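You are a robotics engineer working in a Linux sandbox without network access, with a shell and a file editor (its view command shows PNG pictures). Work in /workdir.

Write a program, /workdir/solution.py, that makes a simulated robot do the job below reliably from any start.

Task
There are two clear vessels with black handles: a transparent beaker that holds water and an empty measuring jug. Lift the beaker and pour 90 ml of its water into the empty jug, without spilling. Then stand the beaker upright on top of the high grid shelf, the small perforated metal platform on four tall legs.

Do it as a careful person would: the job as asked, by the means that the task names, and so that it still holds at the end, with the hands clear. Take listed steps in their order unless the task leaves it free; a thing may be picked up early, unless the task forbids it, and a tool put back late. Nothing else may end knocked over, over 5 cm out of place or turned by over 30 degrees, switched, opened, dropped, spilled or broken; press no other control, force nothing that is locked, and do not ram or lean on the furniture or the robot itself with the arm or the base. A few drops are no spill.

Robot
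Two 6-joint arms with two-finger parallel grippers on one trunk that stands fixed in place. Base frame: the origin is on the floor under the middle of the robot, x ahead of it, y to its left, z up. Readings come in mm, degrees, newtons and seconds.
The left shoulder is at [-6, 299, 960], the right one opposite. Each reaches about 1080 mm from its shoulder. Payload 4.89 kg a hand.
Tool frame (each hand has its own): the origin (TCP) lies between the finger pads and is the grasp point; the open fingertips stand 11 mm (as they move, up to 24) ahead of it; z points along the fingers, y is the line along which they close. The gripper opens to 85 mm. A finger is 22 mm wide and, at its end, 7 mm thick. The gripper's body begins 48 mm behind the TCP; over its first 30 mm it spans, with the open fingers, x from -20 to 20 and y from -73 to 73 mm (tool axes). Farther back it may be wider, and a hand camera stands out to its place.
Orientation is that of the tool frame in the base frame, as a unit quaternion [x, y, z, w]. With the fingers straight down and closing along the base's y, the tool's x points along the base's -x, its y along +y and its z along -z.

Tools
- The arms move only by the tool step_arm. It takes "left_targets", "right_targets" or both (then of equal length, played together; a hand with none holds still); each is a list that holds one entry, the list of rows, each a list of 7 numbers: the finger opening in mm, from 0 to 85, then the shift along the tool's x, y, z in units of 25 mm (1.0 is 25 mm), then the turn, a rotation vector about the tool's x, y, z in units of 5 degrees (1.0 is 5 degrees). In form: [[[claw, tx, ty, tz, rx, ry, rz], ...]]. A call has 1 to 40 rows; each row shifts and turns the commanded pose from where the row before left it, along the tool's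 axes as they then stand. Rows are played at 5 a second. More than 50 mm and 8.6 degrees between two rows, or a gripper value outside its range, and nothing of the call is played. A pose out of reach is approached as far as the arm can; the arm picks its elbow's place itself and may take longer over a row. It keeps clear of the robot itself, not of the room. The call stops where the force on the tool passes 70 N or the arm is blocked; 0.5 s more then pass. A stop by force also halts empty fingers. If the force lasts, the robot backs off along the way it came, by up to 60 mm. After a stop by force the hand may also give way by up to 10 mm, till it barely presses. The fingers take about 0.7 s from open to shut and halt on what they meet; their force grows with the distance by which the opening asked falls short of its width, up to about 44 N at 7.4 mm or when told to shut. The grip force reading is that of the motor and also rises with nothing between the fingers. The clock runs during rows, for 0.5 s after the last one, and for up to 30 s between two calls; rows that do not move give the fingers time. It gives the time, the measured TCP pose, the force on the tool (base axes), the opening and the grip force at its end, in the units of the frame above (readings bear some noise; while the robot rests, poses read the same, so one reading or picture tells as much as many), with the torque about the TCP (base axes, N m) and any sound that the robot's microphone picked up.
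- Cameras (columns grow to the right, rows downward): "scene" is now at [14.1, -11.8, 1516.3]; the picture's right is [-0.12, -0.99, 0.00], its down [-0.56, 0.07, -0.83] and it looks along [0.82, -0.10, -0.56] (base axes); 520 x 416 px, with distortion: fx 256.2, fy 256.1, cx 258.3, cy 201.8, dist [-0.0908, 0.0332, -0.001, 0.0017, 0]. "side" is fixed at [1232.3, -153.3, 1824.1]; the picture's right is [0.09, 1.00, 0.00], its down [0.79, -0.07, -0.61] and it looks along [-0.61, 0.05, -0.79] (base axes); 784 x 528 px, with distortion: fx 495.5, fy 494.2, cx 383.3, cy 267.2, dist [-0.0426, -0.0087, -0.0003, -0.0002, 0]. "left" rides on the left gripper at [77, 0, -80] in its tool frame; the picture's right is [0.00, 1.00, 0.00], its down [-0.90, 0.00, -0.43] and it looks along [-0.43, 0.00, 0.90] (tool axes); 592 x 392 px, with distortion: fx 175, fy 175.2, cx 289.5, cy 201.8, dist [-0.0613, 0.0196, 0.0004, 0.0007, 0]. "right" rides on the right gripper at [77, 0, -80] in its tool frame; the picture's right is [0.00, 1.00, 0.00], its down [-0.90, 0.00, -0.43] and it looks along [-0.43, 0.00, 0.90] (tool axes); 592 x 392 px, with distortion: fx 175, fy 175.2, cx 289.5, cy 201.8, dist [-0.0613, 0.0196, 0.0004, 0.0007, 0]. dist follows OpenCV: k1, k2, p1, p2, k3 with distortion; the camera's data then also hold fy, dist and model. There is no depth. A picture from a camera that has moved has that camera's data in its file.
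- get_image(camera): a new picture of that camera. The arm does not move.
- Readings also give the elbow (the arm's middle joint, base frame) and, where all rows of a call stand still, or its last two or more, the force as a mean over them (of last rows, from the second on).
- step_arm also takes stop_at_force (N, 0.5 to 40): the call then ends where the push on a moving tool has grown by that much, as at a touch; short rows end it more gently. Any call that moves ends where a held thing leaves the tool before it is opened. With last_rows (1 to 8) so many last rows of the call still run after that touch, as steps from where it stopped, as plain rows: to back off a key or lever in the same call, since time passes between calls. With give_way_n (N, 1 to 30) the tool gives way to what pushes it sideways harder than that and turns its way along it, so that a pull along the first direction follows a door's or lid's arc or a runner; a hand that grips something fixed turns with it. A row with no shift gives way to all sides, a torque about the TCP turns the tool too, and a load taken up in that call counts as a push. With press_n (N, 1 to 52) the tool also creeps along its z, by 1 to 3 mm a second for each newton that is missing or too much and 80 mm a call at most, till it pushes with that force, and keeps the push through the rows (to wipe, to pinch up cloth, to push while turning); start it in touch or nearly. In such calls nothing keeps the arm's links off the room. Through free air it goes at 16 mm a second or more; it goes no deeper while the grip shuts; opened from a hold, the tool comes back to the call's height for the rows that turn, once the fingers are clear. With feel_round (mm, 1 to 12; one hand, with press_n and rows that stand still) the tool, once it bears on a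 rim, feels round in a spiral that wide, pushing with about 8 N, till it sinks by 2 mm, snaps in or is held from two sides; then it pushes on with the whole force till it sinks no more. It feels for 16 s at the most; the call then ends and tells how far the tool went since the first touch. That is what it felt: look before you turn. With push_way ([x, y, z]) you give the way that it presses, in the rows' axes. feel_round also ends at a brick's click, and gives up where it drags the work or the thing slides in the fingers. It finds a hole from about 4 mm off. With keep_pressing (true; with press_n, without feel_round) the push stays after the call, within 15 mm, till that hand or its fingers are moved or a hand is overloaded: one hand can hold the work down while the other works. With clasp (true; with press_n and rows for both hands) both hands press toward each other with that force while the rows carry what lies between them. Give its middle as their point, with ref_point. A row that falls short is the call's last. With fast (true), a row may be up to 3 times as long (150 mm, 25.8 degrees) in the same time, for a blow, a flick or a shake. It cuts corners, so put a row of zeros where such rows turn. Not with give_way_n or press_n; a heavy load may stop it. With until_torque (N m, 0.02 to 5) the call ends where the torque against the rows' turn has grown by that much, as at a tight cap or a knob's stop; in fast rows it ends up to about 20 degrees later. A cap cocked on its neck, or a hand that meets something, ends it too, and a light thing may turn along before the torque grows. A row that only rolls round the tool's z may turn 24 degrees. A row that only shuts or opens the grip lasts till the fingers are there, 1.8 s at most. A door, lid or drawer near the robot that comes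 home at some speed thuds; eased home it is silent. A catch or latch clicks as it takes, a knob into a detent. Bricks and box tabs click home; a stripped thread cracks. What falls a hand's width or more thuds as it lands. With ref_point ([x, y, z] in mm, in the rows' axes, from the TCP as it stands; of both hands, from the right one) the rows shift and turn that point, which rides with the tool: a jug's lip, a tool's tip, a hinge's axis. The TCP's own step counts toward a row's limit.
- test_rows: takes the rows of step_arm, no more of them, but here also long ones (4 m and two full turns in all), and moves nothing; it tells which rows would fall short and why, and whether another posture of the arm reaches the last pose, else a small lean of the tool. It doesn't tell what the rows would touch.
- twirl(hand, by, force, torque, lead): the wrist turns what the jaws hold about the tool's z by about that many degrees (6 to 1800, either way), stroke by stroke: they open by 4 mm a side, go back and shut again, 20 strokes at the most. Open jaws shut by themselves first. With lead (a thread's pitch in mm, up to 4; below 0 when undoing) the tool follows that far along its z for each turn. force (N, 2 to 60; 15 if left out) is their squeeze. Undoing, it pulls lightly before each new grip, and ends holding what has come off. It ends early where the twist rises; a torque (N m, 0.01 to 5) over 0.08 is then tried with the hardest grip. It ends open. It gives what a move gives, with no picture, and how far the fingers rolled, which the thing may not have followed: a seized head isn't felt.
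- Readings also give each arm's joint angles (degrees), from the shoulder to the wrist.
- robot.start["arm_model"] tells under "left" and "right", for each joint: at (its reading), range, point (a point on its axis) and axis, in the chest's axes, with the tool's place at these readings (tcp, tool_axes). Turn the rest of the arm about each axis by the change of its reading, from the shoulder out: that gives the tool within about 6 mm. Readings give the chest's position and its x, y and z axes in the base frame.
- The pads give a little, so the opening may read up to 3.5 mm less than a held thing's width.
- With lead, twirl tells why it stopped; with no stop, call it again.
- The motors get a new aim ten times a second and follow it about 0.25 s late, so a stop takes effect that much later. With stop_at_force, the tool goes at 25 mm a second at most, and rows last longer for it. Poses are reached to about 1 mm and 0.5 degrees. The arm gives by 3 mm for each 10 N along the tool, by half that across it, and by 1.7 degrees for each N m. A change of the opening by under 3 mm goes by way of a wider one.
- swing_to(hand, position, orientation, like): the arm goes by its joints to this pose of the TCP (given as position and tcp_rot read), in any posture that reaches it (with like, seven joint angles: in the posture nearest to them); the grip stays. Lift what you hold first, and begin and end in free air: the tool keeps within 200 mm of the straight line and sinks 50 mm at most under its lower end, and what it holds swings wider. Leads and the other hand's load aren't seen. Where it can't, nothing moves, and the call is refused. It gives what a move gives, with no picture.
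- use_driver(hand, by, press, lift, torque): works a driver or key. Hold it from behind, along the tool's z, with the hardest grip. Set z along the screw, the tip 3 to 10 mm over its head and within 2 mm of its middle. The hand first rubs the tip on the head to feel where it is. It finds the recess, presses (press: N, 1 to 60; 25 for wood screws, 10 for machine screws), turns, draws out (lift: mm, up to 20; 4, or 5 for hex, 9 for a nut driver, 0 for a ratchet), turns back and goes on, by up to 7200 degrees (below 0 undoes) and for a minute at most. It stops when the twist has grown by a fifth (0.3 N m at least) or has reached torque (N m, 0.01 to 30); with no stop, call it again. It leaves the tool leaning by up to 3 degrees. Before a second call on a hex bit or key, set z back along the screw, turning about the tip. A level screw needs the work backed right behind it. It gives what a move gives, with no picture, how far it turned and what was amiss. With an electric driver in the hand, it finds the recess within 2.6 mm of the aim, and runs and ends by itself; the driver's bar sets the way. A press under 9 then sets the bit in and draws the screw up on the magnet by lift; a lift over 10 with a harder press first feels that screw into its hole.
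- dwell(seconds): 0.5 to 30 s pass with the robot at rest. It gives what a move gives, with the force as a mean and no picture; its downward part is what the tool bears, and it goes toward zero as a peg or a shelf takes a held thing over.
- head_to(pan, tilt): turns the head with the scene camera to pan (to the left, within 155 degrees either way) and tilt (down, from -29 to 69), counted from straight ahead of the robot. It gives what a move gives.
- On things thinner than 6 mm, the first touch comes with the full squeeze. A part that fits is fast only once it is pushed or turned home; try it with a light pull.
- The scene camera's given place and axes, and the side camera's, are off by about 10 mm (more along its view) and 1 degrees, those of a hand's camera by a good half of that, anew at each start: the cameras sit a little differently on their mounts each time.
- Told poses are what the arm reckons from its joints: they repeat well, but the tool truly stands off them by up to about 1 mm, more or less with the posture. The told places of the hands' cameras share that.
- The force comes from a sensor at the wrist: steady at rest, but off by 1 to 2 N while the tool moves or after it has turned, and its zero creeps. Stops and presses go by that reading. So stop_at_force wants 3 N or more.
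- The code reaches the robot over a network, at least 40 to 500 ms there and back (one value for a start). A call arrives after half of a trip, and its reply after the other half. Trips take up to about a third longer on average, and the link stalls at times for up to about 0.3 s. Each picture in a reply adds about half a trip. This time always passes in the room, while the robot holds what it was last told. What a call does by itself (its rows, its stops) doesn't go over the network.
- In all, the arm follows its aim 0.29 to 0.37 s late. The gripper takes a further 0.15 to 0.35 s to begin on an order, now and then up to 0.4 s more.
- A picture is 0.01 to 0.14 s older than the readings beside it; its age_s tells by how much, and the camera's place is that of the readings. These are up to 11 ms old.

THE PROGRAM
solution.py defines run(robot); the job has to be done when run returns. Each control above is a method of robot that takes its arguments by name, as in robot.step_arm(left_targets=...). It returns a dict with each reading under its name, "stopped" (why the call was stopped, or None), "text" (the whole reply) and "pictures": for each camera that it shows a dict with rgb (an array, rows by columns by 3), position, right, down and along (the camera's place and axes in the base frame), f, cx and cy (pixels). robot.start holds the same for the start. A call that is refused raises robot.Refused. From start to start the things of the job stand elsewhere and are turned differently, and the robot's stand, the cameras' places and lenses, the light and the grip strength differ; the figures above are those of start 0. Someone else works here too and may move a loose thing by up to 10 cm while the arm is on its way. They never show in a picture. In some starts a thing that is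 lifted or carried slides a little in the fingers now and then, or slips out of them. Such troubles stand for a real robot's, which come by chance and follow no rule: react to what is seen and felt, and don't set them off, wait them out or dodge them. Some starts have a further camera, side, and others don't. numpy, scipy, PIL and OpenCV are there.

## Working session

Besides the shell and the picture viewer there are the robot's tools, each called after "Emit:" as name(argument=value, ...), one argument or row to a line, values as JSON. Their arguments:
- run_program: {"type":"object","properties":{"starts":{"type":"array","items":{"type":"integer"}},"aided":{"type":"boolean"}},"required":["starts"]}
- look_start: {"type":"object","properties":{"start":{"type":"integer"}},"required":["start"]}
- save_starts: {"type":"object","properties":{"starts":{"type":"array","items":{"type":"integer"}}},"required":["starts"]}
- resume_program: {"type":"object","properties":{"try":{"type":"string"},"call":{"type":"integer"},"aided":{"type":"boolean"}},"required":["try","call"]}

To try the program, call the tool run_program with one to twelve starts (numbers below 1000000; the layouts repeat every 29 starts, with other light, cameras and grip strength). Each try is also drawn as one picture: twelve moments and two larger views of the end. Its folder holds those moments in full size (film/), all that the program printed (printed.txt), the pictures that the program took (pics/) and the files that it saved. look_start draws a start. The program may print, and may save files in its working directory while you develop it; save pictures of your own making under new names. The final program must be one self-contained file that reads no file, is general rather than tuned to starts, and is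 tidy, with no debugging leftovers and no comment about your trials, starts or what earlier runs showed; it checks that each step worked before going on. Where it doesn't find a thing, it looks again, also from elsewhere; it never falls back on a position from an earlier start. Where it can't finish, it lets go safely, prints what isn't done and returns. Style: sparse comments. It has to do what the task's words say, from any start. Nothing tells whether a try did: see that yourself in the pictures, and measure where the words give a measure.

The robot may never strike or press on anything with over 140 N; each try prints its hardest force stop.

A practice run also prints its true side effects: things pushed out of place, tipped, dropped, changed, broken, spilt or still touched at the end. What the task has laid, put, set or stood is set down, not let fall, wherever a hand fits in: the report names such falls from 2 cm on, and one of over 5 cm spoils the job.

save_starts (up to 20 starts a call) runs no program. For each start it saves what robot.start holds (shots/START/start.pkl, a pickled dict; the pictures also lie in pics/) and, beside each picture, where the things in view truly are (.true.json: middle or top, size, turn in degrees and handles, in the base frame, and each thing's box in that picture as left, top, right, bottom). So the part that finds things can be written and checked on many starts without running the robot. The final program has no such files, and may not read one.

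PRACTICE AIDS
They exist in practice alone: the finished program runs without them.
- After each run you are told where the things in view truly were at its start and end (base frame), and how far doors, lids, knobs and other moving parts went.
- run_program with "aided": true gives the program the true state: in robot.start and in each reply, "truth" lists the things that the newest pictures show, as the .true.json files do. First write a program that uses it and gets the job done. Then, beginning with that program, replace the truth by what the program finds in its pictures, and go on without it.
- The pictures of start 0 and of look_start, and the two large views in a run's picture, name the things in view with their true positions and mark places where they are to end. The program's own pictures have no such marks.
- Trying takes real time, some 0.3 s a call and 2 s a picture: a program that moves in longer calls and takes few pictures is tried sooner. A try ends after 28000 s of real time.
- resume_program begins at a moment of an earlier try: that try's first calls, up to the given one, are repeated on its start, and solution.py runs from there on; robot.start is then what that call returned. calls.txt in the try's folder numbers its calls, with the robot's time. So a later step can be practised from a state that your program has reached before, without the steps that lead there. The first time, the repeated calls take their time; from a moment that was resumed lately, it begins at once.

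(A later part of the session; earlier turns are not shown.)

```bash
cd /workdir && cat src/a_head.py src/c_arm.py
```

```text
"""Pour 90 ml from the beaker into the jug, then stand the beaker on the high grid shelf.

One hand holds the beaker by its handle and pours in doses; the other hand's camera reads the jug.
Lengths are mm, angles degrees, volumes ml. A pose is (position, axes as columns).
"""
from functools import cached_property, lru_cache, reduce
from itertools import islice, product

import cv2
import numpy as np
from scipy import ndimage
from scipy.spatial.transform import Rotation

WANTED_ML = 90.0
HANDS = HOLDER, WATCHER = "left", "right"
X, Y, UP = np.eye(3)
HOME = np.zeros(3), np.eye(3)

# Both vessels, in their own frame: origin under the middle of the base, x toward the spout.
HEIGHT, FLOOR = 110.0, 2.15
RIM_RADIUS, RIM_Z = 55.0, 108.3
LIP = np.array([72.0, 0.0, HEIGHT])
WEIR_X, WEIR_Z = 57.0, 100.0
HANDLE_X, HANDLE_RADIUS, HANDLE_LOW, HANDLE_HIGH = -85.5, 9.0, 20.0, 104.0
HANDLE = np.array([HANDLE_X, 0.0, 65.0])
LEVELS = np.arange(FLOOR, 80, 0.2)
MENISCUS = 0.9
# The strokes of the two red scales: bearings, heights.
PRINT = [(-97, (12, 91)), ((-97, -69), 20.4), ((-97, -69), 36.8), ((-134, -97), 44.6), ((-97, -69), 51.9),
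         ((-97, -69), 65.8), ((-134, -69), 78.7), ((-97, -58), 90.9),
         (83, (24, 90)), ((83, 106), 23.5), ((50, 118), 42.5), ((83, 112), 59.6), ((47, 123), 75.3), ((83, 112), 89.8)]

SHELF_HALF = 76.0
CAMERA, CAMERA_LEAN = np.array([77.0, 0.0, -80.0]), 25.6
OPENING, GRASP_Z = 31.0, 83.0
SHELF_PITCH, BENCH_PITCH = 3.0, 25.0  # the flattest that the hand may be there, for its camera to stay clear
SWINGS = np.array(sorted(range(-70, 71, 10), key=abs))
CLUTTER = 210.0  # how high other things on the bench may stand
# Place, heading, pitch and roll of the left camera; the right one mirrors it.
SURVEY = [((480, 200, 1300), 0, 45, 0), ((540, 180, 1220), 0, 35, 35), ((690, 200, 1310), -10, 55, 0),
          ((740, 300, 1240), -50, 40, 0), ((600, 380, 1240), -25, 38, -35), ((500, 340, 1200), -20, 30, 10)]
WATCHER_REST = (400, -560, 1360), 20, 45


class Trouble(Exception):
    """A step failed."""


class Slipped(Trouble):
    """The beaker has left the fingers, for good or for a moment."""


# ---------------------------------------------------------------- geometry

def unit(v):
    v = np.asarray(v, float)
    return v / (np.linalg.norm(v, axis=-1, keepdims=True) + 1e-12)


def turn(axis, degrees):
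    x, y, z = axis
    k = np.array([[0, -z, y], [z, 0, -x], [-y, x, 0]])
    a = np.radians(degrees)
    return np.eye(3) + np.sin(a) * k + (1 - np.cos(a)) * k @ k


def rotation(vector):
    return Rotation.from_rotvec(vector, degrees=True).as_matrix()


def rotation_vector(axes):
    return Rotation.from_matrix(axes).as_rotvec(degrees=True)


def bearing(v):
    return np.degrees(np.arctan2(v[1], v[0]))


def wrap(degrees):
    return (degrees + 180) % 360 - 180


def chain(*poses):
    return reduce(lambda a, b: (a[0] + a[1] @ b[0], a[1] @ b[1]), poses)


def inverse(pose):
    return -pose[1].T @ pose[0], pose[1].T


def placed(pose, points):
    return pose[0] + np.asarray(points) @ pose[1].T


def shifted(pose, by):
    return pose[0] + by, pose[1]


def backed(pose, distance):
    return shifted(pose, -distance * pose[1][:, 2])


def short_of(grasp, distance):
    """The way to and from the handle runs a little low, to pass under its bridge."""
    return shifted(backed(grasp, distance), -12 * UP)


def rocked(pose, frame, degrees):
    """A pose turned about the y axis of a frame that is fixed to it."""
    return chain(pose, frame, (np.zeros(3), turn(Y, degrees)), inverse(frame))


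def heading_of(tool):
    return bearing(tool[1][:, 2])


def pitch_of(tool):
    return -np.degrees(np.arcsin(tool[1][2, 2]))


def pads_of(hold):
    """A frame on the handle where it is held, with y across the pads."""
    return np.array([HANDLE_X, 0, hold[0][2]]), turn(UP, heading_of(hold))


def apart(a, b):
    return np.linalg.norm(a[0] - b[0]), np.linalg.norm(rotation_vector(a[1].T @ b[1]))


def eased(count):
    u = np.arange(1, count + 1) / count
    return u * u * (3 - 2 * u)


def between(a, b, shares):
    twist = rotation_vector(a[1].T @ b[1])
    return [(a[0] + u * (b[0] - a[0]), a[1] @ rotation(u * twist)) for u in shares]


def tool_axes(heading, pitch, roll=0.0):
    """Fingers along heading and pitched down, with the camera on the under side."""
    return turn(UP, heading) @ turn(Y, 90 + pitch) @ turn(UP, roll)


def camera_at(eye, heading, pitch, roll=0.0):
    axes = tool_axes(heading, pitch + CAMERA_LEAN, roll)
    return np.asarray(eye, float) - axes @ CAMERA, axes


def around(radius, degrees, z):
    a = np.radians(degrees)
    return np.stack(np.broadcast_arrays(radius * np.cos(a), radius * np.sin(a), z), -1)


def inner_radius(z):
    return 40.3 + 0.129 * z


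def outer_radius(z):
    return inner_radius(z) + 2.0


def volume_at(level):
    return np.pi / 387 * (inner_radius(level) ** 3 - inner_radius(FLOOR) ** 3)


def level_of(volume):
    levels = np.linspace(FLOOR, HEIGHT, 200)
    return np.interp(volume, volume_at(levels), levels)


def volume_kept(tilt):
    """The most that a vessel keeps when it is tilted toward its spout."""
    z = np.arange(FLOOR + 0.25, HEIGHT, 0.5)
    chord = np.clip((WEIR_X + (z - WEIR_Z) / np.tan(np.radians(tilt))) / inner_radius(z), -1, 1)
    return (inner_radius(z) ** 2 * (np.arccos(chord) - chord * np.sqrt(1 - chord ** 2))).sum() * 0.5 / 1000


def tilt_keeping(volume):
    tilts = np.arange(80, 5, -0.5)
    return np.interp(volume, [volume_kept(tilt) for tilt in tilts], tilts)


def tilt_of(pose):
    return np.degrees(np.arctan2(-pose[1][2, 0], pose[1][2, 2]))


def lean_of(pose):
    return np.degrees(np.arccos(min(1, pose[1][2, 2])))


def pouring_pose(jug, heading, tilt):
    """The beaker with its lip over the jug's mouth and its body 30 mm clear of the jug."""
    axes = turn(UP, heading) @ turn(Y, tilt)
    pose = jug[0] + around(-12, heading, HEIGHT) - axes @ LIP, axes
    z = np.linspace(0, HEIGHT, 23)[:, None]
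    wall = placed(pose, around(outer_radius(z), np.arange(-90, 91, 15), z)).reshape(-1, 3)
    aside = np.min([np.linalg.norm(wall[:, :2] - post[:2], axis=1) - post[3] for post in vessel_posts(jug)], axis=0)
    return shifted(pose, (jug[0][2] + HEIGHT + 30 - wall[:, 2] - np.maximum(aside - 15, 0)).max() * UP)


# ---------------------------------------------------------------- arms

class Linkage:
    """Kinematics and rough bulk of one arm."""

    JOINTS = [0, 1, 3, 4, 5, 6]
    HAND = np.array([[77, 0, -85, 28], [-45, 0, -85, 28], [0, 45, -55, 30], [0, -45, -55, 30],
                     [0, 35, -22, 18], [0, -35, -22, 18], [0, 15, 8, 16], [0, -15, 8, 16]], float)

    def __init__(self, start, hand):
        model = start["arm_model"][hand]
        chest = np.array(start["chest position"], float)
        self.home = np.array(model["at"], float)[self.JOINTS]
        self.low, self.high = (np.array(model["range"], float)[self.JOINTS] + [5, -5]).T
        self.points = np.array(model["point"], float)[self.JOINTS] + chest
        self.axes = unit(np.array(model["axis"], float)[self.JOINTS])
        self.tool = np.array(model["tcp"]) + chest, Rotation.from_quat(start[hand + "_tcp_rot"]).as_matrix()

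    def forward(self, angles):
        frame, points, axes = (np.zeros(3), np.eye(3)), [], []
        for point, axis, change in zip(self.points, self.axes, angles - self.home):
            points.append(placed(frame, point))
            axes.append(frame[1] @ axis)
            step = turn(axis, change)
            frame = chain(frame, (point - step @ point, step))
        return chain(frame, self.tool), np.array(points), np.array(axes)

    def solve(self, pose, near=None):
        """Joint angles for a tool pose, or None if it is out of reach or the wrist would fold flat."""
        angles = np.array(self.home if near is None else near, float)
        for _ in range(40):
            (position, tool), points, axes = self.forward(angles)
            error = np.r_[pose[0] - position, 3.5 * rotation_vector(pose[1] @ tool.T)]
            if np.linalg.norm(error) < 0.3:
                return angles if wrist_fold(angles) < 78 else None
            jac = np.vstack([np.radians(np.cross(axes, position - points).T), 3.5 * axes.T])
            step = np.linalg.solve(jac.T @ jac + 0.005 * np.eye(6), jac.T @ error)
            angles = np.clip(angles + step * min(1, 20 / np.abs(step).max()), self.low, self.high)
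        return None

    def balls(self, angles, from_wrist=False):
        """Spheres (x, y, z, radius) that cover the links and the hand."""
        tool, (base, shoulder, elbow, wrist1, wrist2, _), _ = self.forward(angles)
        wrist3 = placed(tool, -242 * UP)
        across, over = unit(wrist2 - wrist1), unit(wrist3 - wrist2)
        links = [(shoulder, elbow + shoulder - base, 62), (elbow, elbow + shoulder - base, 65),
                 (elbow, wrist1, 50), (wrist1 - 25 * across, wrist2, 48), (wrist2 - 25 * over, wrist3, 48),
                 (placed(tool, -265 * UP), placed(tool, -100 * UP), 46)]
        balls = [np.r_[p, radius] for a, b, radius in links[3 * from_wrist:]
                 for p in np.linspace(a, b, 2 + int(np.linalg.norm(a - b) / 35))]
        return np.vstack([balls, np.c_[placed(tool, self.HAND[:, :3]), self.HAND[:, 3]]])


def wrist_fold(angles):
    return np.inf if angles is None else abs(angles[4] - 90)


def gap_to_posts(balls, posts):
    """Least distance from spheres to upright cylinders (x, y, top, radius)."""
    posts = np.asarray(posts, float)[:, None]
    aside = np.linalg.norm(balls[:, :2] - posts[..., :2], axis=-1) - posts[..., 3]
    return (np.hypot(np.maximum(aside, 0), np.maximum(balls[:, 2] - posts[..., 2], 0)) - balls[:, 3]).min()


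def gap_to_balls(a, b):
    return (np.linalg.norm(a[:, None, :3] - b[:, :3], axis=-1) - a[:, None, 3] - b[:, 3]).min()


def vessel_posts(pose):
    return [np.r_[placed(pose, [x, 0, HEIGHT]), radius] for x, radius in ((0, 57), (55, 18), (-78, 20))]


def vessel_balls(pose):
    return np.c_[placed(pose, [[0, 0, 20], [0, 0, 60], [0, 0, 95], [58, 0, 103]]), [48, 52, 60, 18]]


class Arms:
    """Moves the two hands and keeps the newest readings."""

    def __init__(self, robot):
        self.robot = robot
        self.reading = robot.start
        self.opening = dict.fromkeys(HANDS, OPENING)
        self.linkage = {hand: Linkage(robot.start, hand) for hand in HANDS}

    def pose(self, hand):
        axes = Rotation.from_quat(self.reading[hand + "_tcp_rot"]).as_matrix()
        return np.array(self.reading[hand + "_position"], float), axes

    def angles(self, hand):
        return np.array(self.reading[hand + "_joint angles"], float)[Linkage.JOINTS]

    def angles_for(self, hand, pose):
        return self.linkage[hand].solve(pose, self.angles(hand))

    def width(self, hand):
        return self.reading[hand + "_width"]

    def follow(self, paths, **options):
        """Plays one pose a row and comes to rest; returns why it was stopped, if it was."""
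        rows = {}
        for hand, path in paths.items():
            path = [self.pose(hand)] + path + path[-1:] * 2
            steps = [chain(inverse(a), b) for a, b in zip(path, path[1:])]
            rows[hand] = [np.r_[self.opening[hand], shift / 25, rotation_vector(axes) / 5].tolist()
                          for shift, axes in steps]
        for first in range(0, max(map(len, rows.values())), 40):
            targets = {hand + "_targets": [part[first:first + 40]] for hand, part in rows.items()}
            self.reading = self.robot.step_arm(**targets, **options)
            if self.reading["stopped"]:
                return self.reading["stopped"]
        return None

    def straight(self, goals, mm=40.0, degrees=7.0):
        """Eased straight paths of equal length, with at most so much a row."""
        spans = np.array([apart(self.pose(hand), goal) for hand, goal in goals.items()])
        shares = eased(max(2, int(np.ceil(1.5 * (spans / [mm, degrees]).max()))))
        return {hand: between(self.pose(hand), goal, shares) for hand, goal in goals.items()}

    def grip(self, hand, opening):
        self.opening[hand] = float(opening)
        self.reading = self.robot.step_arm(**{hand + "_targets": [[[float(opening)] + [0.0] * 6] * 4]})

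    def wait(self, seconds):
        self.reading = self.robot.dwell(seconds=seconds)
```

```bash
cd /workdir && cat src/b_vision.py; cat dev/tail_inj.py; cat dev/tail.py; cat dev/s.sh; cat dev/dbg.py; ls runs | tail -20
```

```text
# ---------------------------------------------------------------- pictures

class View:
    """One picture of a hand's camera."""

    def __init__(self, picture, hand, tool, width):
        self.rgb = np.ascontiguousarray(picture["rgb"], np.uint8)
        self.hand, self.tool, self.width = hand, tool, width
        axes = Rotation.from_matrix(np.column_stack([picture["right"], picture["down"], picture["along"]]))
        self.told = self.pose = np.array(picture["position"], float), axes.as_matrix()
        self.focal = np.float32([picture["f"], picture.get("fy", picture["f"])])
        self.centre = np.float32([picture["cx"], picture["cy"]])
        self.distortion = np.float32(picture.get("dist", np.zeros(5)))

    def remount(self, mount):
        self.pose = chain(self.told, (mount[:3], rotation(mount[3:])))

    def bend(self, x, y):
        k1, k2, p1, p2, k3 = self.distortion
        r = np.minimum(x * x + y * y, 5)
        gain = 1 + r * (k1 + r * (k2 + r * k3)) + 2 * p1 * y + 2 * p2 * x
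        return np.stack([x * gain + p2 * r, y * gain + p1 * r], -1)

    def project(self, points):
        local = np.float32((points - self.pose[0]) @ self.pose[1])
        depth = np.maximum(local[..., 2], 1e-3)
        return self.bend(local[..., 0] / depth, local[..., 1] / depth) * self.focal + self.centre

    def rays(self, pixels):
        """Directions in the camera's own axes."""
        bent = (pixels - self.centre) / self.focal
        flat = bent.copy()
        for _ in range(25):
            flat += 0.7 * (bent - self.bend(*flat.T))
        return unit(np.c_[flat, np.ones(len(flat))])

    def shows(self, points):
        """Whether points are in the picture and not behind the gripper."""
        pixels = self.project(points)
        inside = ((pixels > 4) & (pixels < np.array(self.rgb.shape[1::-1]) - 5)).all(-1)
        eye, rays = placed(inverse(self.tool), self.pose[0]), (points - self.pose[0]) @ self.tool[1]
        crossing = eye + rays * (eye[0] - 11) / np.maximum(-rays[..., :1], 1e-3)
        aside = np.abs(crossing[..., 1]) - self.width / 2
        behind = 25 - 13 * (self.width / 85) ** 2 - crossing[..., 2]
        bulk = np.where(behind > 40, 15 + 0.55 * behind, 13)
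        return inside & ~((behind > 0) & (aside > -self.width / 8) & (aside < bulk) | (crossing[..., 2] < -47))

    @cached_property
    def features(self):
        grey = cv2.cvtColor(self.rgb, cv2.COLOR_RGB2GRAY)
        sift = cv2.SIFT_create(2500, contrastThreshold=0.02, enable_precise_upscale=True)
        keys, descriptors = sift.detectAndCompute(grey, None)
        return np.array([key.pt for key in keys]), np.sqrt(descriptors / descriptors.sum(1, keepdims=True))

    @cached_property
    def evidence(self):
        """Maps from 0 to 1: black things, slim black things, thin dark lines, red print, grey against wood."""
        rgb = cv2.GaussianBlur(np.float32(self.rgb), (0, 0), 0.5)
        red, green, blue = np.log(rgb + 25).transpose(2, 0, 1)
        dark = np.clip(1 - rgb.max(2) / (0.75 * np.percentile(rgb.max(2), 70)), 0, 1)
        small, large = (cv2.getStructuringElement(cv2.MORPH_ELLIPSE, (size, size)) for size in (7, 21))
        redder = cv2.morphologyEx(red - green, cv2.MORPH_TOPHAT, small)
        return {"dark": dark,
                "slim": cv2.morphologyEx(dark, cv2.MORPH_TOPHAT, large),
                "line": np.tanh(cv2.morphologyEx(red + green, cv2.MORPH_BLACKHAT, small) / 0.5),
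                "red": np.tanh(redder / (0.03 + 2.5 * cv2.GaussianBlur(redder, (0, 0), 5))),
                "grey": np.clip((blue - red - np.percentile(blue - red, 30)) / 0.4, 0, 1)}

    @lru_cache(maxsize=40)
    def blurred(self, kind, blur):
        return cv2.GaussianBlur(np.float32(self.evidence[kind]), (0, 0), blur)

    def read(self, kind, blur, points):
        return self.sample(self.blurred(kind, blur), points)

    def sample(self, image, points):
        return cv2.remap(image, self.project(points), None, cv2.INTER_LINEAR, borderMode=cv2.BORDER_REPLICATE)


def matched_rays(a, b):
    (pixels_a, marks_a), (pixels_b, marks_b) = a.features, b.features
    likeness = marks_a @ marks_b.T
    i, j = np.arange(len(marks_a)), likeness.argmax(1)
    second, best = np.partition(likeness, -2, axis=1)[:, -2:].T
    good = ((likeness.argmax(0)[j] == i) & (1 - best < 0.6 * (1 - second))
            & (np.linalg.norm(pixels_a - pixels_b[j], axis=1) > 3))
    return a.rays(pixels_a[good]), b.rays(pixels_b[j[good]])


class Cameras:
    """Takes pictures, and finds how each camera really sits on its hand from what they have in common."""

    def __init__(self, arms):
        self.arms = arms
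        self.mounts = np.zeros((2, 6))
        self.views, self.pairs = [], []

    def look(self, hand):
        picture = self.arms.robot.get_image(camera=hand)["pictures"][hand]
        view = View(picture, hand, self.arms.pose(hand), self.arms.width(hand))
        view.remount(self.mounts[HANDS.index(hand)])
        return view

    def misses(self, mounts):
        """By how many pixels matched rays miss each other."""
        for view in self.views:
            view.remount(mounts[HANDS.index(view.hand)])
        misses = []
        for a, b, rays_a, rays_b in self.pairs:
            rays_a, rays_b, base = rays_a @ a.pose[1].T, rays_b @ b.pose[1].T, unit(b.pose[0] - a.pose[0])
            normal_a, normal_b = np.cross(base, rays_a), np.cross(base, rays_b)
            misses.append(a.focal[0] * (normal_a * rays_b).sum(1) / np.sqrt((normal_a ** 2 + normal_b ** 2).sum(1)))
        return np.concatenate(misses)

    def calibrate(self, new_views):
        for view in new_views:
            self.pairs += [(view, old, *matched_rays(view, old)) for old in self.views
                           if view.pose[1][:, 2] @ old.pose[1][:, 2] > 0.4 and 20 < apart(view.pose, old.pose)[0] < 500]
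            self.views.append(view)
        stiffness = np.tile([0.03, 0.03, 0.02, 0.3, 0.3, 0.3], 2) ** 2
        for scale in (4, 3, 2, 1, 0.7, 0.5, 0.5, 0.5):
            misses = self.misses(self.mounts)
            jac = np.array([self.misses(self.mounts + 1e-3 * e) - misses for e in np.eye(12).reshape(12, 2, 6)]) / 1e-3
            weighted = jac / (1 + (misses / scale) ** 2) ** 2
            pull = weighted @ misses + stiffness * self.mounts.ravel()
            self.mounts -= np.linalg.solve(weighted @ jac.T + np.diag(stiffness), pull).reshape(2, 6)
        self.misses(self.mounts)

    def table_height(self):
        heights = []
        for a, b, rays_a, rays_b in self.pairs:
            rays_a, rays_b, base = rays_a @ a.pose[1].T, rays_b @ b.pose[1].T, b.pose[0] - a.pose[0]
            normal = np.cross(rays_a, rays_b)
            reach = (np.cross(base, rays_b) * normal).sum(1) / (normal ** 2).sum(1)
            good = (np.abs(unit(normal) @ base) < 1.5) & (reach > 150) & (reach < 700)
            heights += list((a.pose[0][2] + reach * rays_a[:, 2])[good])
        return np.percentile([height for height in heights if height > 600], 25)


# ---------------------------------------------------------------- fitting shapes to pictures
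# An outline is a list of strokes (map, is it an edge, points, outward normals, weights) in the thing's own frame.

def stroke(kind, corners, eye, weight=1.0, edge=False):
    points, along = (corners[1:] + corners[:-1]) / 2, np.diff(corners, axis=0)
    across = np.cross(along, unit(eye - points))
    return kind, edge, points, unit(across), weight * np.linalg.norm(across, axis=1)


def on_wall(degrees, z):
    ends = np.transpose(np.broadcast_arrays(degrees, z))
    degrees, z = np.linspace(*ends, 2 + int(np.linalg.norm(ends[1] - ends[0]) / 6)).T
    return around(outer_radius(z), degrees, z)


def rim_outline(eye, gap=0):
    from_above = np.clip(4 * unit(eye - RIM_Z * UP)[2] - 0.6, 0, 1)
    return [stroke("line", around(RIM_RADIUS, np.linspace(gap, 360 - gap, 31), RIM_Z), eye, from_above)]


def handle_outline(eye):
    facing = bearing(eye - HANDLE_X * X)
    heights = np.linspace(HANDLE_LOW, HANDLE_HIGH, 13)
    low = facing + np.linspace(-90, 90 if eye[2] > HANDLE_LOW else -270, 6)
    high = facing + np.linspace(90, 270 if eye[2] > HANDLE_HIGH else -90, 6)
    parts = (low[:-1], HANDLE_LOW), (facing + 90, heights), (high[1:-1], HANDLE_HIGH), (facing - 90, heights[::-1])
    return [stroke("dark", HANDLE_X * X + np.vstack([around(HANDLE_RADIUS, *part) for part in parts]), eye, edge=True)]


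def vessel_outline(eye):
    scales = [stroke("red", on_wall(*mark), eye, 2.0) for mark in PRINT]
    scales = "red", False, *(np.concatenate(part) for part in list(zip(*scales))[2:])
    return handle_outline(eye) + [scales] + rim_outline(eye, 30)


def shelf_outline(eye):
    corners = around(SHELF_HALF * np.sqrt(2), 45 + 90 * np.arange(5), 0)
    border = np.vstack([*np.linspace(corners[:-1], corners[1:], 12, endpoint=False, axis=1), corners[0]])
    return [stroke("grey", border, eye, float(unit(eye)[2] > 0.2), edge=True)]


class Probes:
    """Where to read the maps of some views, in a thing's own frame, to test poses near a given one."""

    def __init__(self, views, pose, outline, blur=0.7):
        self.blur, self.tests = blur, []
        for view in views:
            eye = placed(inverse(pose), view.pose[0])
            for kind, edge, points, normals, weights in outline(eye):
                pixel = np.linalg.norm(points - eye, axis=1) / view.focal[0]
                step = normals * pixel[:, None] * (1.2 * blur + 0.6)
                used = view.shows(placed(pose, points)) & (weights > 0)
                offsets, signs = ((-1, 1), (1, -1)) if edge else ((0, -1.8, 1.8), (1, -0.5, -0.5))
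                if used.any():
                    self.tests.append((view, kind, np.vstack([(points + k * step)[used] for k in offsets]),
                                       np.outer(signs, (weights / np.maximum(pixel, 1.0))[used]).ravel()))

    def merit(self, positions, axes, only=None):
        return sum((view.read(kind, self.blur, points @ np.swapaxes(axes, -1, -2) + positions[:, None]) @ weights
                    for view, kind, points, weights in self.tests if only in (None, kind)), np.zeros(len(positions)))


def support(views, pose, outline, kind=None):
    """How well the views bear out a pose, in one map or in all: about 0 where the thing is not."""
    probes = Probes(views, pose, outline)
    most = sum(weights[weights > 0].sum() for _, tested, _, weights in probes.tests if kind in (None, tested))
    return probes.merit(pose[0][None], pose[1], kind)[0] / (most + 30)


def fit(views, pose, outline, spread, frame=HOME, blurs=(2.5, 1.3, 0.7), size=50, seed=0):
    """The pose that the views bear out best, by differential evolution from blurred to sharp.

    spread bounds three shifts and three turns of a frame that is fixed to the thing.
    """
    random = np.random.default_rng(seed)
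    spread, pivot = np.asarray(spread, float), chain(pose, frame)

    def poses(genes):
        axes = pivot[1] @ rotation(genes[:, 3:] * spread[3:]) @ frame[1].T
        return placed(pivot, genes[:, :3] * spread[:3]) - axes @ frame[0], axes

    best, crowd = pose, np.vstack([np.zeros(6), random.uniform(-1, 1, (size, 6))])
    for blur in blurs:
        probes = Probes(views, best, outline, blur)
        crowd[1::2] = np.clip(crowd[1::2] + random.normal(0, blur, crowd[1::2].shape) / (spread + 1), -1, 1)
        merit = probes.merit(*poses(crowd))
        for _ in range(16):
            leaders = crowd[random.choice(np.argsort(-merit)[:size // 6], len(crowd))]
            steps = leaders - crowd + random.permutation(crowd) - random.permutation(crowd)
            trials = np.clip(crowd + random.uniform(0.4, 0.9, (len(crowd), 1)) * steps, -1, 1)
            rated = probes.merit(*poses(trials))
            crowd[rated > merit] = trials[rated > merit]
            merit = np.maximum(merit, rated)
        best = tuple(part[merit.argmax()] for part in poses(crowd))
    return best


# ---------------------------------------------------------------- finding things

def likely_places(views, kind, middle, reach, shape_filter, count):
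    """The points of a box at which a map, averaged over the views, looks most like a shape."""
    cells = middle + np.stack(np.meshgrid(*(np.arange(-r, r, step) for r, step in zip(reach, (7, 7, 12)))), -1)
    flat = cells.reshape(len(cells), -1, 3)
    total, seen = np.zeros((2, *flat.shape[:2]))
    for view in views:
        shown = view.shows(flat)
        total += shown * view.read(kind, 1.3, flat)
        seen += shown
    score = shape_filter((total / (seen + 2)).reshape(cells.shape[:3]))
    peaks = score == ndimage.maximum_filter(score, (7, 7, 5))
    return cells[peaks][np.argsort(-score[peaks])[:count]]


def find_vessels(views, middle, reach, least_rim):
    """Upright vessels, the clearest first: a slim black handle with a rim beside it."""
    def rod(volume):
        return ndimage.uniform_filter(volume, (1, 1, 7)) - ndimage.uniform_filter(volume, (7, 7, 7))

    found = []
    yaws, rises = (grid.ravel() for grid in np.meshgrid(np.arange(0, 360, 2), np.arange(-12, 13, 3)))
    for place in likely_places(views, "slim", middle, reach, rod, 6):
        foot, _ = fit(views, (place - HANDLE, np.eye(3)), handle_outline, (25, 25, 25, 0, 0, 0), size=24)
        foot = foot + HANDLE_X * X
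        feet = foot + around(-HANDLE_X, yaws, rises)
        rims = Probes(views, (foot, np.eye(3)), rim_outline, 1.3).merit(feet, np.eye(3))
        for _ in range(3):
            best = rims.argmax()
            rims[np.abs(wrap(yaws - yaws[best])) < 12] = -np.inf
            pose = fit(views, (feet[best], turn(UP, yaws[best])), vessel_outline, (8, 8, 8, 0, 0, 8), size=24)
            handle, rim = (support(views, pose, vessel_outline, kind) for kind in ("dark", "line"))
            if handle < 0.18:
                break
            if rim > least_rim:
                found.append((handle * rim, pose))
    poses = []
    for _, pose in sorted(found, key=lambda item: -item[0]):
        if all(np.linalg.norm(placed(pose, HANDLE) - placed(other, HANDLE)) > 50 for other in poses):
            poses.append(pose)
    return poses


def find_shelf(views, middle, reach):
    """The middle of the top of a small metal square, or None."""
    def plate(volume):
        return ndimage.uniform_filter(volume, (19, 19, 1)) - ndimage.uniform_filter(volume, (29, 29, 1))

    poses = [fit(views, (place, turn(UP, yaw)), shelf_outline, (30, 30, 30, 0, 0, 25), blurs=(5, 2.5, 0.7))
             for place in likely_places(views, "grey", middle, reach, plate, 3) for yaw in (0, 45)]
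    poses = [pose for pose in poses if support(views, pose, shelf_outline) > 0.27]
    return max(poses, key=lambda pose: Probes(views, pose, shelf_outline).merit(pose[0][None], pose[1])[0], default=None)


def find_held(view, expected):
    """The pose of the beaker in the fingers, or None. It may have slid down, sagged and rolled between the pads."""
    def clearness(pose):
        return support([view], pose, vessel_outline)

    def near(pose, spread, blurs, size, seed=0):
        return fit([view], pose, vessel_outline, spread, grip, blurs, size, seed)

    grip = pads_of(chain(inverse(expected), view.tool))
    lower = shifted(expected, -5 * expected[1][:, 2])
    sagged = [rocked(lower, grip, sag) for sag in (0, 3, 6, 10, 16, 24, 32, 39, 46)]
    slid = max((near(pose, (16, 2, 15, 3, 15, 32), (6, 4, 2.5, 1.3, 0.7), 110, seed)
                for seed, pose in enumerate(sagged)), key=clearness)
    best = near(expected, [1] * 6, (0.7, 0.7), 30)
    for pose in (expected, slid):
        pose = max(pose, near(pose, (3, 1.5, 3, 2, 5, 3), (1.3, 0.7, 0.7), 80), key=clearness)
        if clearness(pose) > 1.07 * clearness(best):
            best = pose
    return best if support([view], best, vessel_outline, "red") > 0.11 else None


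def waterline(view, pose):
    """For each of LEVELS, how clearly the near and the far edge of a water surface show in an upright vessel."""
    facing = bearing(placed(inverse(pose), view.pose[0]))
    heights = LEVELS[:, None] + MENISCUS
    light = np.log(np.float32(view.rgb[..., 0]) + 10)
    edges = []
    for arc, sign in ((np.arange(-50, 51, 2), -1), (np.arange(120, 241, 2), 1)):
        points = placed(pose, around(inner_radius(heights), facing + arc, heights))
        slope = ndimage.gaussian_filter1d(view.sample(light, points), 4, axis=0, order=1) / (LEVELS[1] - LEVELS[0])
        edges.append((np.tanh(sign * slope / 0.06) * view.shows(points)).mean(1))
    return np.mean(edges, axis=0)


def wetness(views, pose):
    """How much a standing vessel looks as if it held water, and about how much it would be."""
    line = np.mean([waterline(view, pose) for view in views], axis=0)
    inside = placed(pose, around(25, np.arange(0, 360, 30), np.array([[8], [16]])))
    grey = np.concatenate([view.read("grey", 0.7, inside)[view.shows(inside)] for view in views])
    return line.max() + 0.3 * grey.mean(), volume_at(LEVELS[line.argmax()])




_N={}
def _once(k,n=1):
    _N[k]=_N.get(k,0)+1; return _N[k]==n
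_mv,_lift,_rj,_sc=Job.move,Job.lift,Job.read_jug,Job.shelf_clearness
def _move(self,hand,goal,*pace):
    f=sys._getframe(1)
    if f.f_code.co_name=='approach' and _once('ap'):
        d=around(45,np.random.uniform(60,220),0); print('INJ shift',d)
        self.beaker=shifted(self.beaker,d); goal=shifted(goal,d)
        for v in f.f_locals['views']: v.pose=shifted(v.pose,d)
    return _mv(self,hand,goal,*pace)
def _l(self,choosy):
    r=_lift(self,choosy); return False if _once('lift') else r
def _r(self,*a):
    if _once('rj',3): raise Slipped('INJ slipped')
    return _rj(self,*a)
def _s(self):
    r=_sc(self); return 0 if _once('sc',2) else r
Job.move,Job.lift,Job.read_jug,Job.shelf_clearness=_move,_l,_r,_s


# ---- development logging
import pickle, sys, traceback, time
np.set_printoptions(precision=1, suppress=True, linewidth=200)
_run = run
def _f(x):
    if isinstance(x, tuple) and len(x) == 2 and getattr(x[1], 'shape', 0) == (3, 3):
        return f"<{x[0]} yaw {bearing(x[1][:, 0]):.1f} lean {lean_of(x):.1f}>"
    if isinstance(x, (tuple, list)): return '[' + ', '.join(map(_f, x)) + ']' if not (x and isinstance(x[0], View)) else f'{len(x)}v'
    if isinstance(x, (float, np.floating)): return f'{x:.2f}'
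    if isinstance(x, np.ndarray) and x.size > 20: return f'peak {x.max():.2f} {volume_at(LEVELS[x.argmax()]):.1f}ml'
    if isinstance(x, (View, Job, Cameras)) or callable(x): return ''
    return str(x)
def run(robot):
    log, T, S = [], {}, {}
    look = Cameras.look
    class Spy:
        Refused = robot.Refused
        def __getattr__(s, k): return getattr(robot, k)
        def get_image(s, camera):
            r = robot.get_image(camera=camera)
            for t in r.get('truth', []):
                o = T.get(t['name']); T[t['name']] = t; k = 'centre' if 'centre' in t else 'top'
                if o and t['name'] != 'measuring cup' and np.linalg.norm(np.subtract(o[k], t[k])) > 3 and ('beaker' not in t['name'] or S['job'].hold is None): print(f"#{len(log)} MOVED {t['name']} {o[k]} {o['yaw']} -> {t[k]} {t['yaw']}")
            r['truth'] = list(T.values()); job = S['job']
            st = {k: v for k, v in job.arms.reading.items() if k != 'pictures'}
            st['job'] = {k: v for k, v in job.__dict__.items() if k in ('shelf', 'jug', 'beaker', 'hold', 'poured')}
            st['mounts'] = job.cameras.mounts.copy()
            log.append((f'{len(log)}_' + sys._getframe(2).f_code.co_name, camera, r, st))
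            return r
    def trace(owner, name, when=lambda: True):
        f = owner[name] if isinstance(owner, dict) else getattr(owner, name)
        def g(*a, **k):
            if name == '__init__': S['job'] = a[0]
            r = f(*a, **k); job = S['job']
            if name in ('support', 'waterline') and sys._getframe(1).f_code.co_name not in ('approach', 'read_jug', 'set_up'): return r
            extra = ''
            p = r if name == 'find_held' else r[0] if name == 'look_closely' else None
            if p:
                for t in T.values():
                    if t['name'] in ('transparent beaker', 'cloudy measuring jug'):
                        e = placed(p, [-12, 0, 55]) - t['centre']
                        if np.linalg.norm(e) < 80: extra = f" ERR {e} yaw {t['yaw']} tilt {t['tilt']}"
            if name == 'look_closely' and p: extra += ' ' + _f([support([v], p, vessel_outline) for v in r[1]])
            if name == 'find_held' and p:
                h = chain(inverse(p), a[0].tool); z = h[1][:, 2]
                extra += f' red {support(a[:1], p, vessel_outline, "red"):.2f} tcp {turn(UP, -bearing(z)) @ (h[0] - HANDLE_X * X)} psi {bearing(z):.0f} pitch {-np.degrees(np.arcsin(z[2])):.1f} moved {_f(apart(p, job.held()))} w {job.arms.width(HOLDER)}'; a = ()
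            if name == 'read_jug': extra = f' poured {job.poured:.1f} lip {placed(job.held(), LIP)[2] - 970:.0f}'
            if name == 'calibrate': extra = str(job.cameras.mounts.ravel())
            if name in ('support', 'waterline'): a = (sys._getframe(1).f_code.co_name,)
            if name == 'follow':
                e = [apart(job.arms.pose(h), p[-1]) for h, p in a[1].items()]
                if not r and np.max(e) < 5: return r
                a = (e, job.arms.reading['left_wrist_force']); r = r and r[:60]
            print(f"{job.arms.reading['t']:.0f}s #{len(log)} {name}{_f(a)} -> {_f(r)}{extra}")
            return r
        owner.__setitem__(name, g) if isinstance(owner, dict) else setattr(owner, name, g)
    for n in ('__init__', 'look_closely', 'approach', 'set_up', 'read_jug', 'dose', 'let_go', 'shelf_clearness'): trace(Job, n)
    for n in ('find_vessels', 'find_shelf', 'find_held', 'wetness', 'support', 'waterline'): trace(globals(), n)
    trace(Cameras, 'calibrate'); trace(Arms, 'follow')
    out = sys.stdout; sys.stdout = open('trace.txt', 'w', 1)
    try: _run(Spy())
    except Exception: print(traceback.format_exc())
    finally:
        pickle.dump(log, open('log.pkl', 'wb')); job = S['job']
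        sys.stdout = out; print(job.poured, job.pouring_done, job.on_shelf)


# ---- development logging
import pickle, sys, traceback, time
np.set_printoptions(precision=1, suppress=True, linewidth=200)
_run = run
def _f(x):
    if isinstance(x, tuple) and len(x) == 2 and getattr(x[1], 'shape', 0) == (3, 3):
        return f"<{x[0]} yaw {bearing(x[1][:, 0]):.1f} lean {lean_of(x):.1f}>"
    if isinstance(x, (tuple, list)): return '[' + ', '.join(map(_f, x)) + ']' if not (x and isinstance(x[0], View)) else f'{len(x)}v'
    if isinstance(x, (float, np.floating)): return f'{x:.2f}'
    if isinstance(x, np.ndarray) and x.size > 20: return f'peak {x.max():.2f} {volume_at(LEVELS[x.argmax()]):.1f}ml'
    if isinstance(x, (View, Job, Cameras)) or callable(x): return ''
    return str(x)
def run(robot):
    log, T, S = [], {}, {}
    look = Cameras.look
    class Spy:
        Refused = robot.Refused
        def __getattr__(s, k): return getattr(robot, k)
        def get_image(s, camera):
            r = robot.get_image(camera=camera)
            for t in r.get('truth', []):
                o = T.get(t['name']); T[t['name']] = t; k = 'centre' if 'centre' in t else 'top'
                if o and t['name'] != 'measuring cup' and np.linalg.norm(np.subtract(o[k], t[k])) > 3 and ('beaker' not in t['name'] or S['job'].hold is None): print(f"#{len(log)} MOVED {t['name']} {o[k]} {o['yaw']} -> {t[k]} {t['yaw']}")
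            r['truth'] = list(T.values()); job = S['job']
            st = {k: v for k, v in job.arms.reading.items() if k != 'pictures'}
            st['job'] = {k: v for k, v in job.__dict__.items() if k in ('shelf', 'jug', 'beaker', 'hold', 'poured')}
            st['mounts'] = job.cameras.mounts.copy()
            log.append((f'{len(log)}_' + sys._getframe(2).f_code.co_name, camera, r, st))
            return r
    def trace(owner, name, when=lambda: True):
        f = owner[name] if isinstance(owner, dict) else getattr(owner, name)
        def g(*a, **k):
            if name == '__init__': S['job'] = a[0]
            r = f(*a, **k); job = S['job']
            if name in ('support', 'waterline') and sys._getframe(1).f_code.co_name not in ('approach', 'read_jug', 'set_up'): return r
            extra = ''
            p = r if name == 'find_held' else r[0] if name == 'look_closely' else None
            if p:
                for t in T.values():
                    if t['name'] in ('transparent beaker', 'cloudy measuring jug'):
                        e = placed(p, [-12, 0, 55]) - t['centre']
                        if np.linalg.norm(e) < 80: extra = f" ERR {e} yaw {t['yaw']} tilt {t['tilt']}"
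            if name == 'look_closely' and p: extra += ' ' + _f([support([v], p, vessel_outline) for v in r[1]])
            if name == 'find_held' and p:
                h = chain(inverse(p), a[0].tool); z = h[1][:, 2]
                extra += f' red {support(a[:1], p, vessel_outline, "red"):.2f} tcp {turn(UP, -bearing(z)) @ (h[0] - HANDLE_X * X)} psi {bearing(z):.0f} pitch {-np.degrees(np.arcsin(z[2])):.1f} moved {_f(apart(p, job.held()))} w {job.arms.width(HOLDER)}'; a = ()
            if name == 'read_jug': extra = f' poured {job.poured:.1f} lip {placed(job.held(), LIP)[2] - 970:.0f}'
            if name == 'calibrate': extra = str(job.cameras.mounts.ravel())
            if name in ('support', 'waterline'): a = (sys._getframe(1).f_code.co_name,)
            if name == 'follow':
                e = [apart(job.arms.pose(h), p[-1]) for h, p in a[1].items()]
                if not r and np.max(e) < 5: return r
                a = (e, job.arms.reading['left_wrist_force']); r = r and r[:60]
            print(f"{job.arms.reading['t']:.0f}s #{len(log)} {name}{_f(a)} -> {_f(r)}{extra}")
            return r
        owner.__setitem__(name, g) if isinstance(owner, dict) else setattr(owner, name, g)
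    for n in ('__init__', 'look_closely', 'approach', 'set_up', 'read_jug', 'dose', 'let_go', 'shelf_clearness'): trace(Job, n)
    for n in ('find_vessels', 'find_shelf', 'find_held', 'wetness', 'support', 'waterline'): trace(globals(), n)
    trace(Cameras, 'calibrate'); trace(Arms, 'follow')
    out = sys.stdout; sys.stdout = open('trace.txt', 'w', 1)
    try: _run(Spy())
    except Exception: print(traceback.format_exc())
    finally:
        pickle.dump(log, open('log.pkl', 'wb')); job = S['job']
        sys.stdout = out; print(job.poured, job.pouring_done, job.on_shelf)
# one-line digests of all runs with a prefix
for r in /workdir/runs/$1*; do r=$(basename $r); echo "$r $(sh /workdir/dev/p.sh $r find_held 300 | sed -E 's/^([0-9]+)s.*tcp \[ *([-0-9.]+) +([-0-9.]+) +([-0-9.]+) *\] psi ([0-9]+) pitch ([-0-9.]+) moved \[([0-9.]+), ([0-9.]+).*/\1 \2 \4 \5 \6 \7 \8/' | awk 'NR==1||$6>3||$7>1.8{printf "[#%d x%.0f z%.0f psi%s p%.0f] ",NR,$2,$3,$4,$5}') ml: $(sh /workdir/dev/p.sh $r 'waterline' | sed -E 's/.*peak //' | tr '\n' ',') shelf $(sh /workdir/dev/p.sh $r shelf_clear | sed -E "s/.*-> //" | tr "\n" " ") red $(sh /workdir/dev/p.sh $r find_held 300| sed -E 's/.* red ([0-9.]+).*/\1/' | sort -n | head -1)"; sh /workdir/dev/p.sh $r 'MOVED|Stop|slipp|Not done|Error|-> False|find_held.*None|closely.*None' | grep -v 'MOVED transp.*1096'; done
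import ksim, L
from L import *
o1=Job.set_down; o2=Job.approach
def sd(self,spot,pitch):
    t=chain(self.landing(spot,pitch),self.hold); print('SD',round(heading_of(t)),round(pitch_of(t))); return o1(self,spot,pitch)
def ap(self,g):
    t=chain(self.beaker,g); print('G',round(heading_of(g)),round(heading_of(t)),round(pitch_of(t))); return o2(self,g)
Job.set_down=sd; Job.approach=ap
for s in eval(sys.argv[1]): ksim.sim(s,s,ksim.SL[sys.argv[2]],0)
019_start2
020_start4
021_start116
021_start120
021_start127
021_start131
021_start135
021_start139
022_start4
023_start4
024_start127
024_start15
024_start19
024_start2
024_start4
024_start8
025_start145
025_start152
025_start162
025_start173
```

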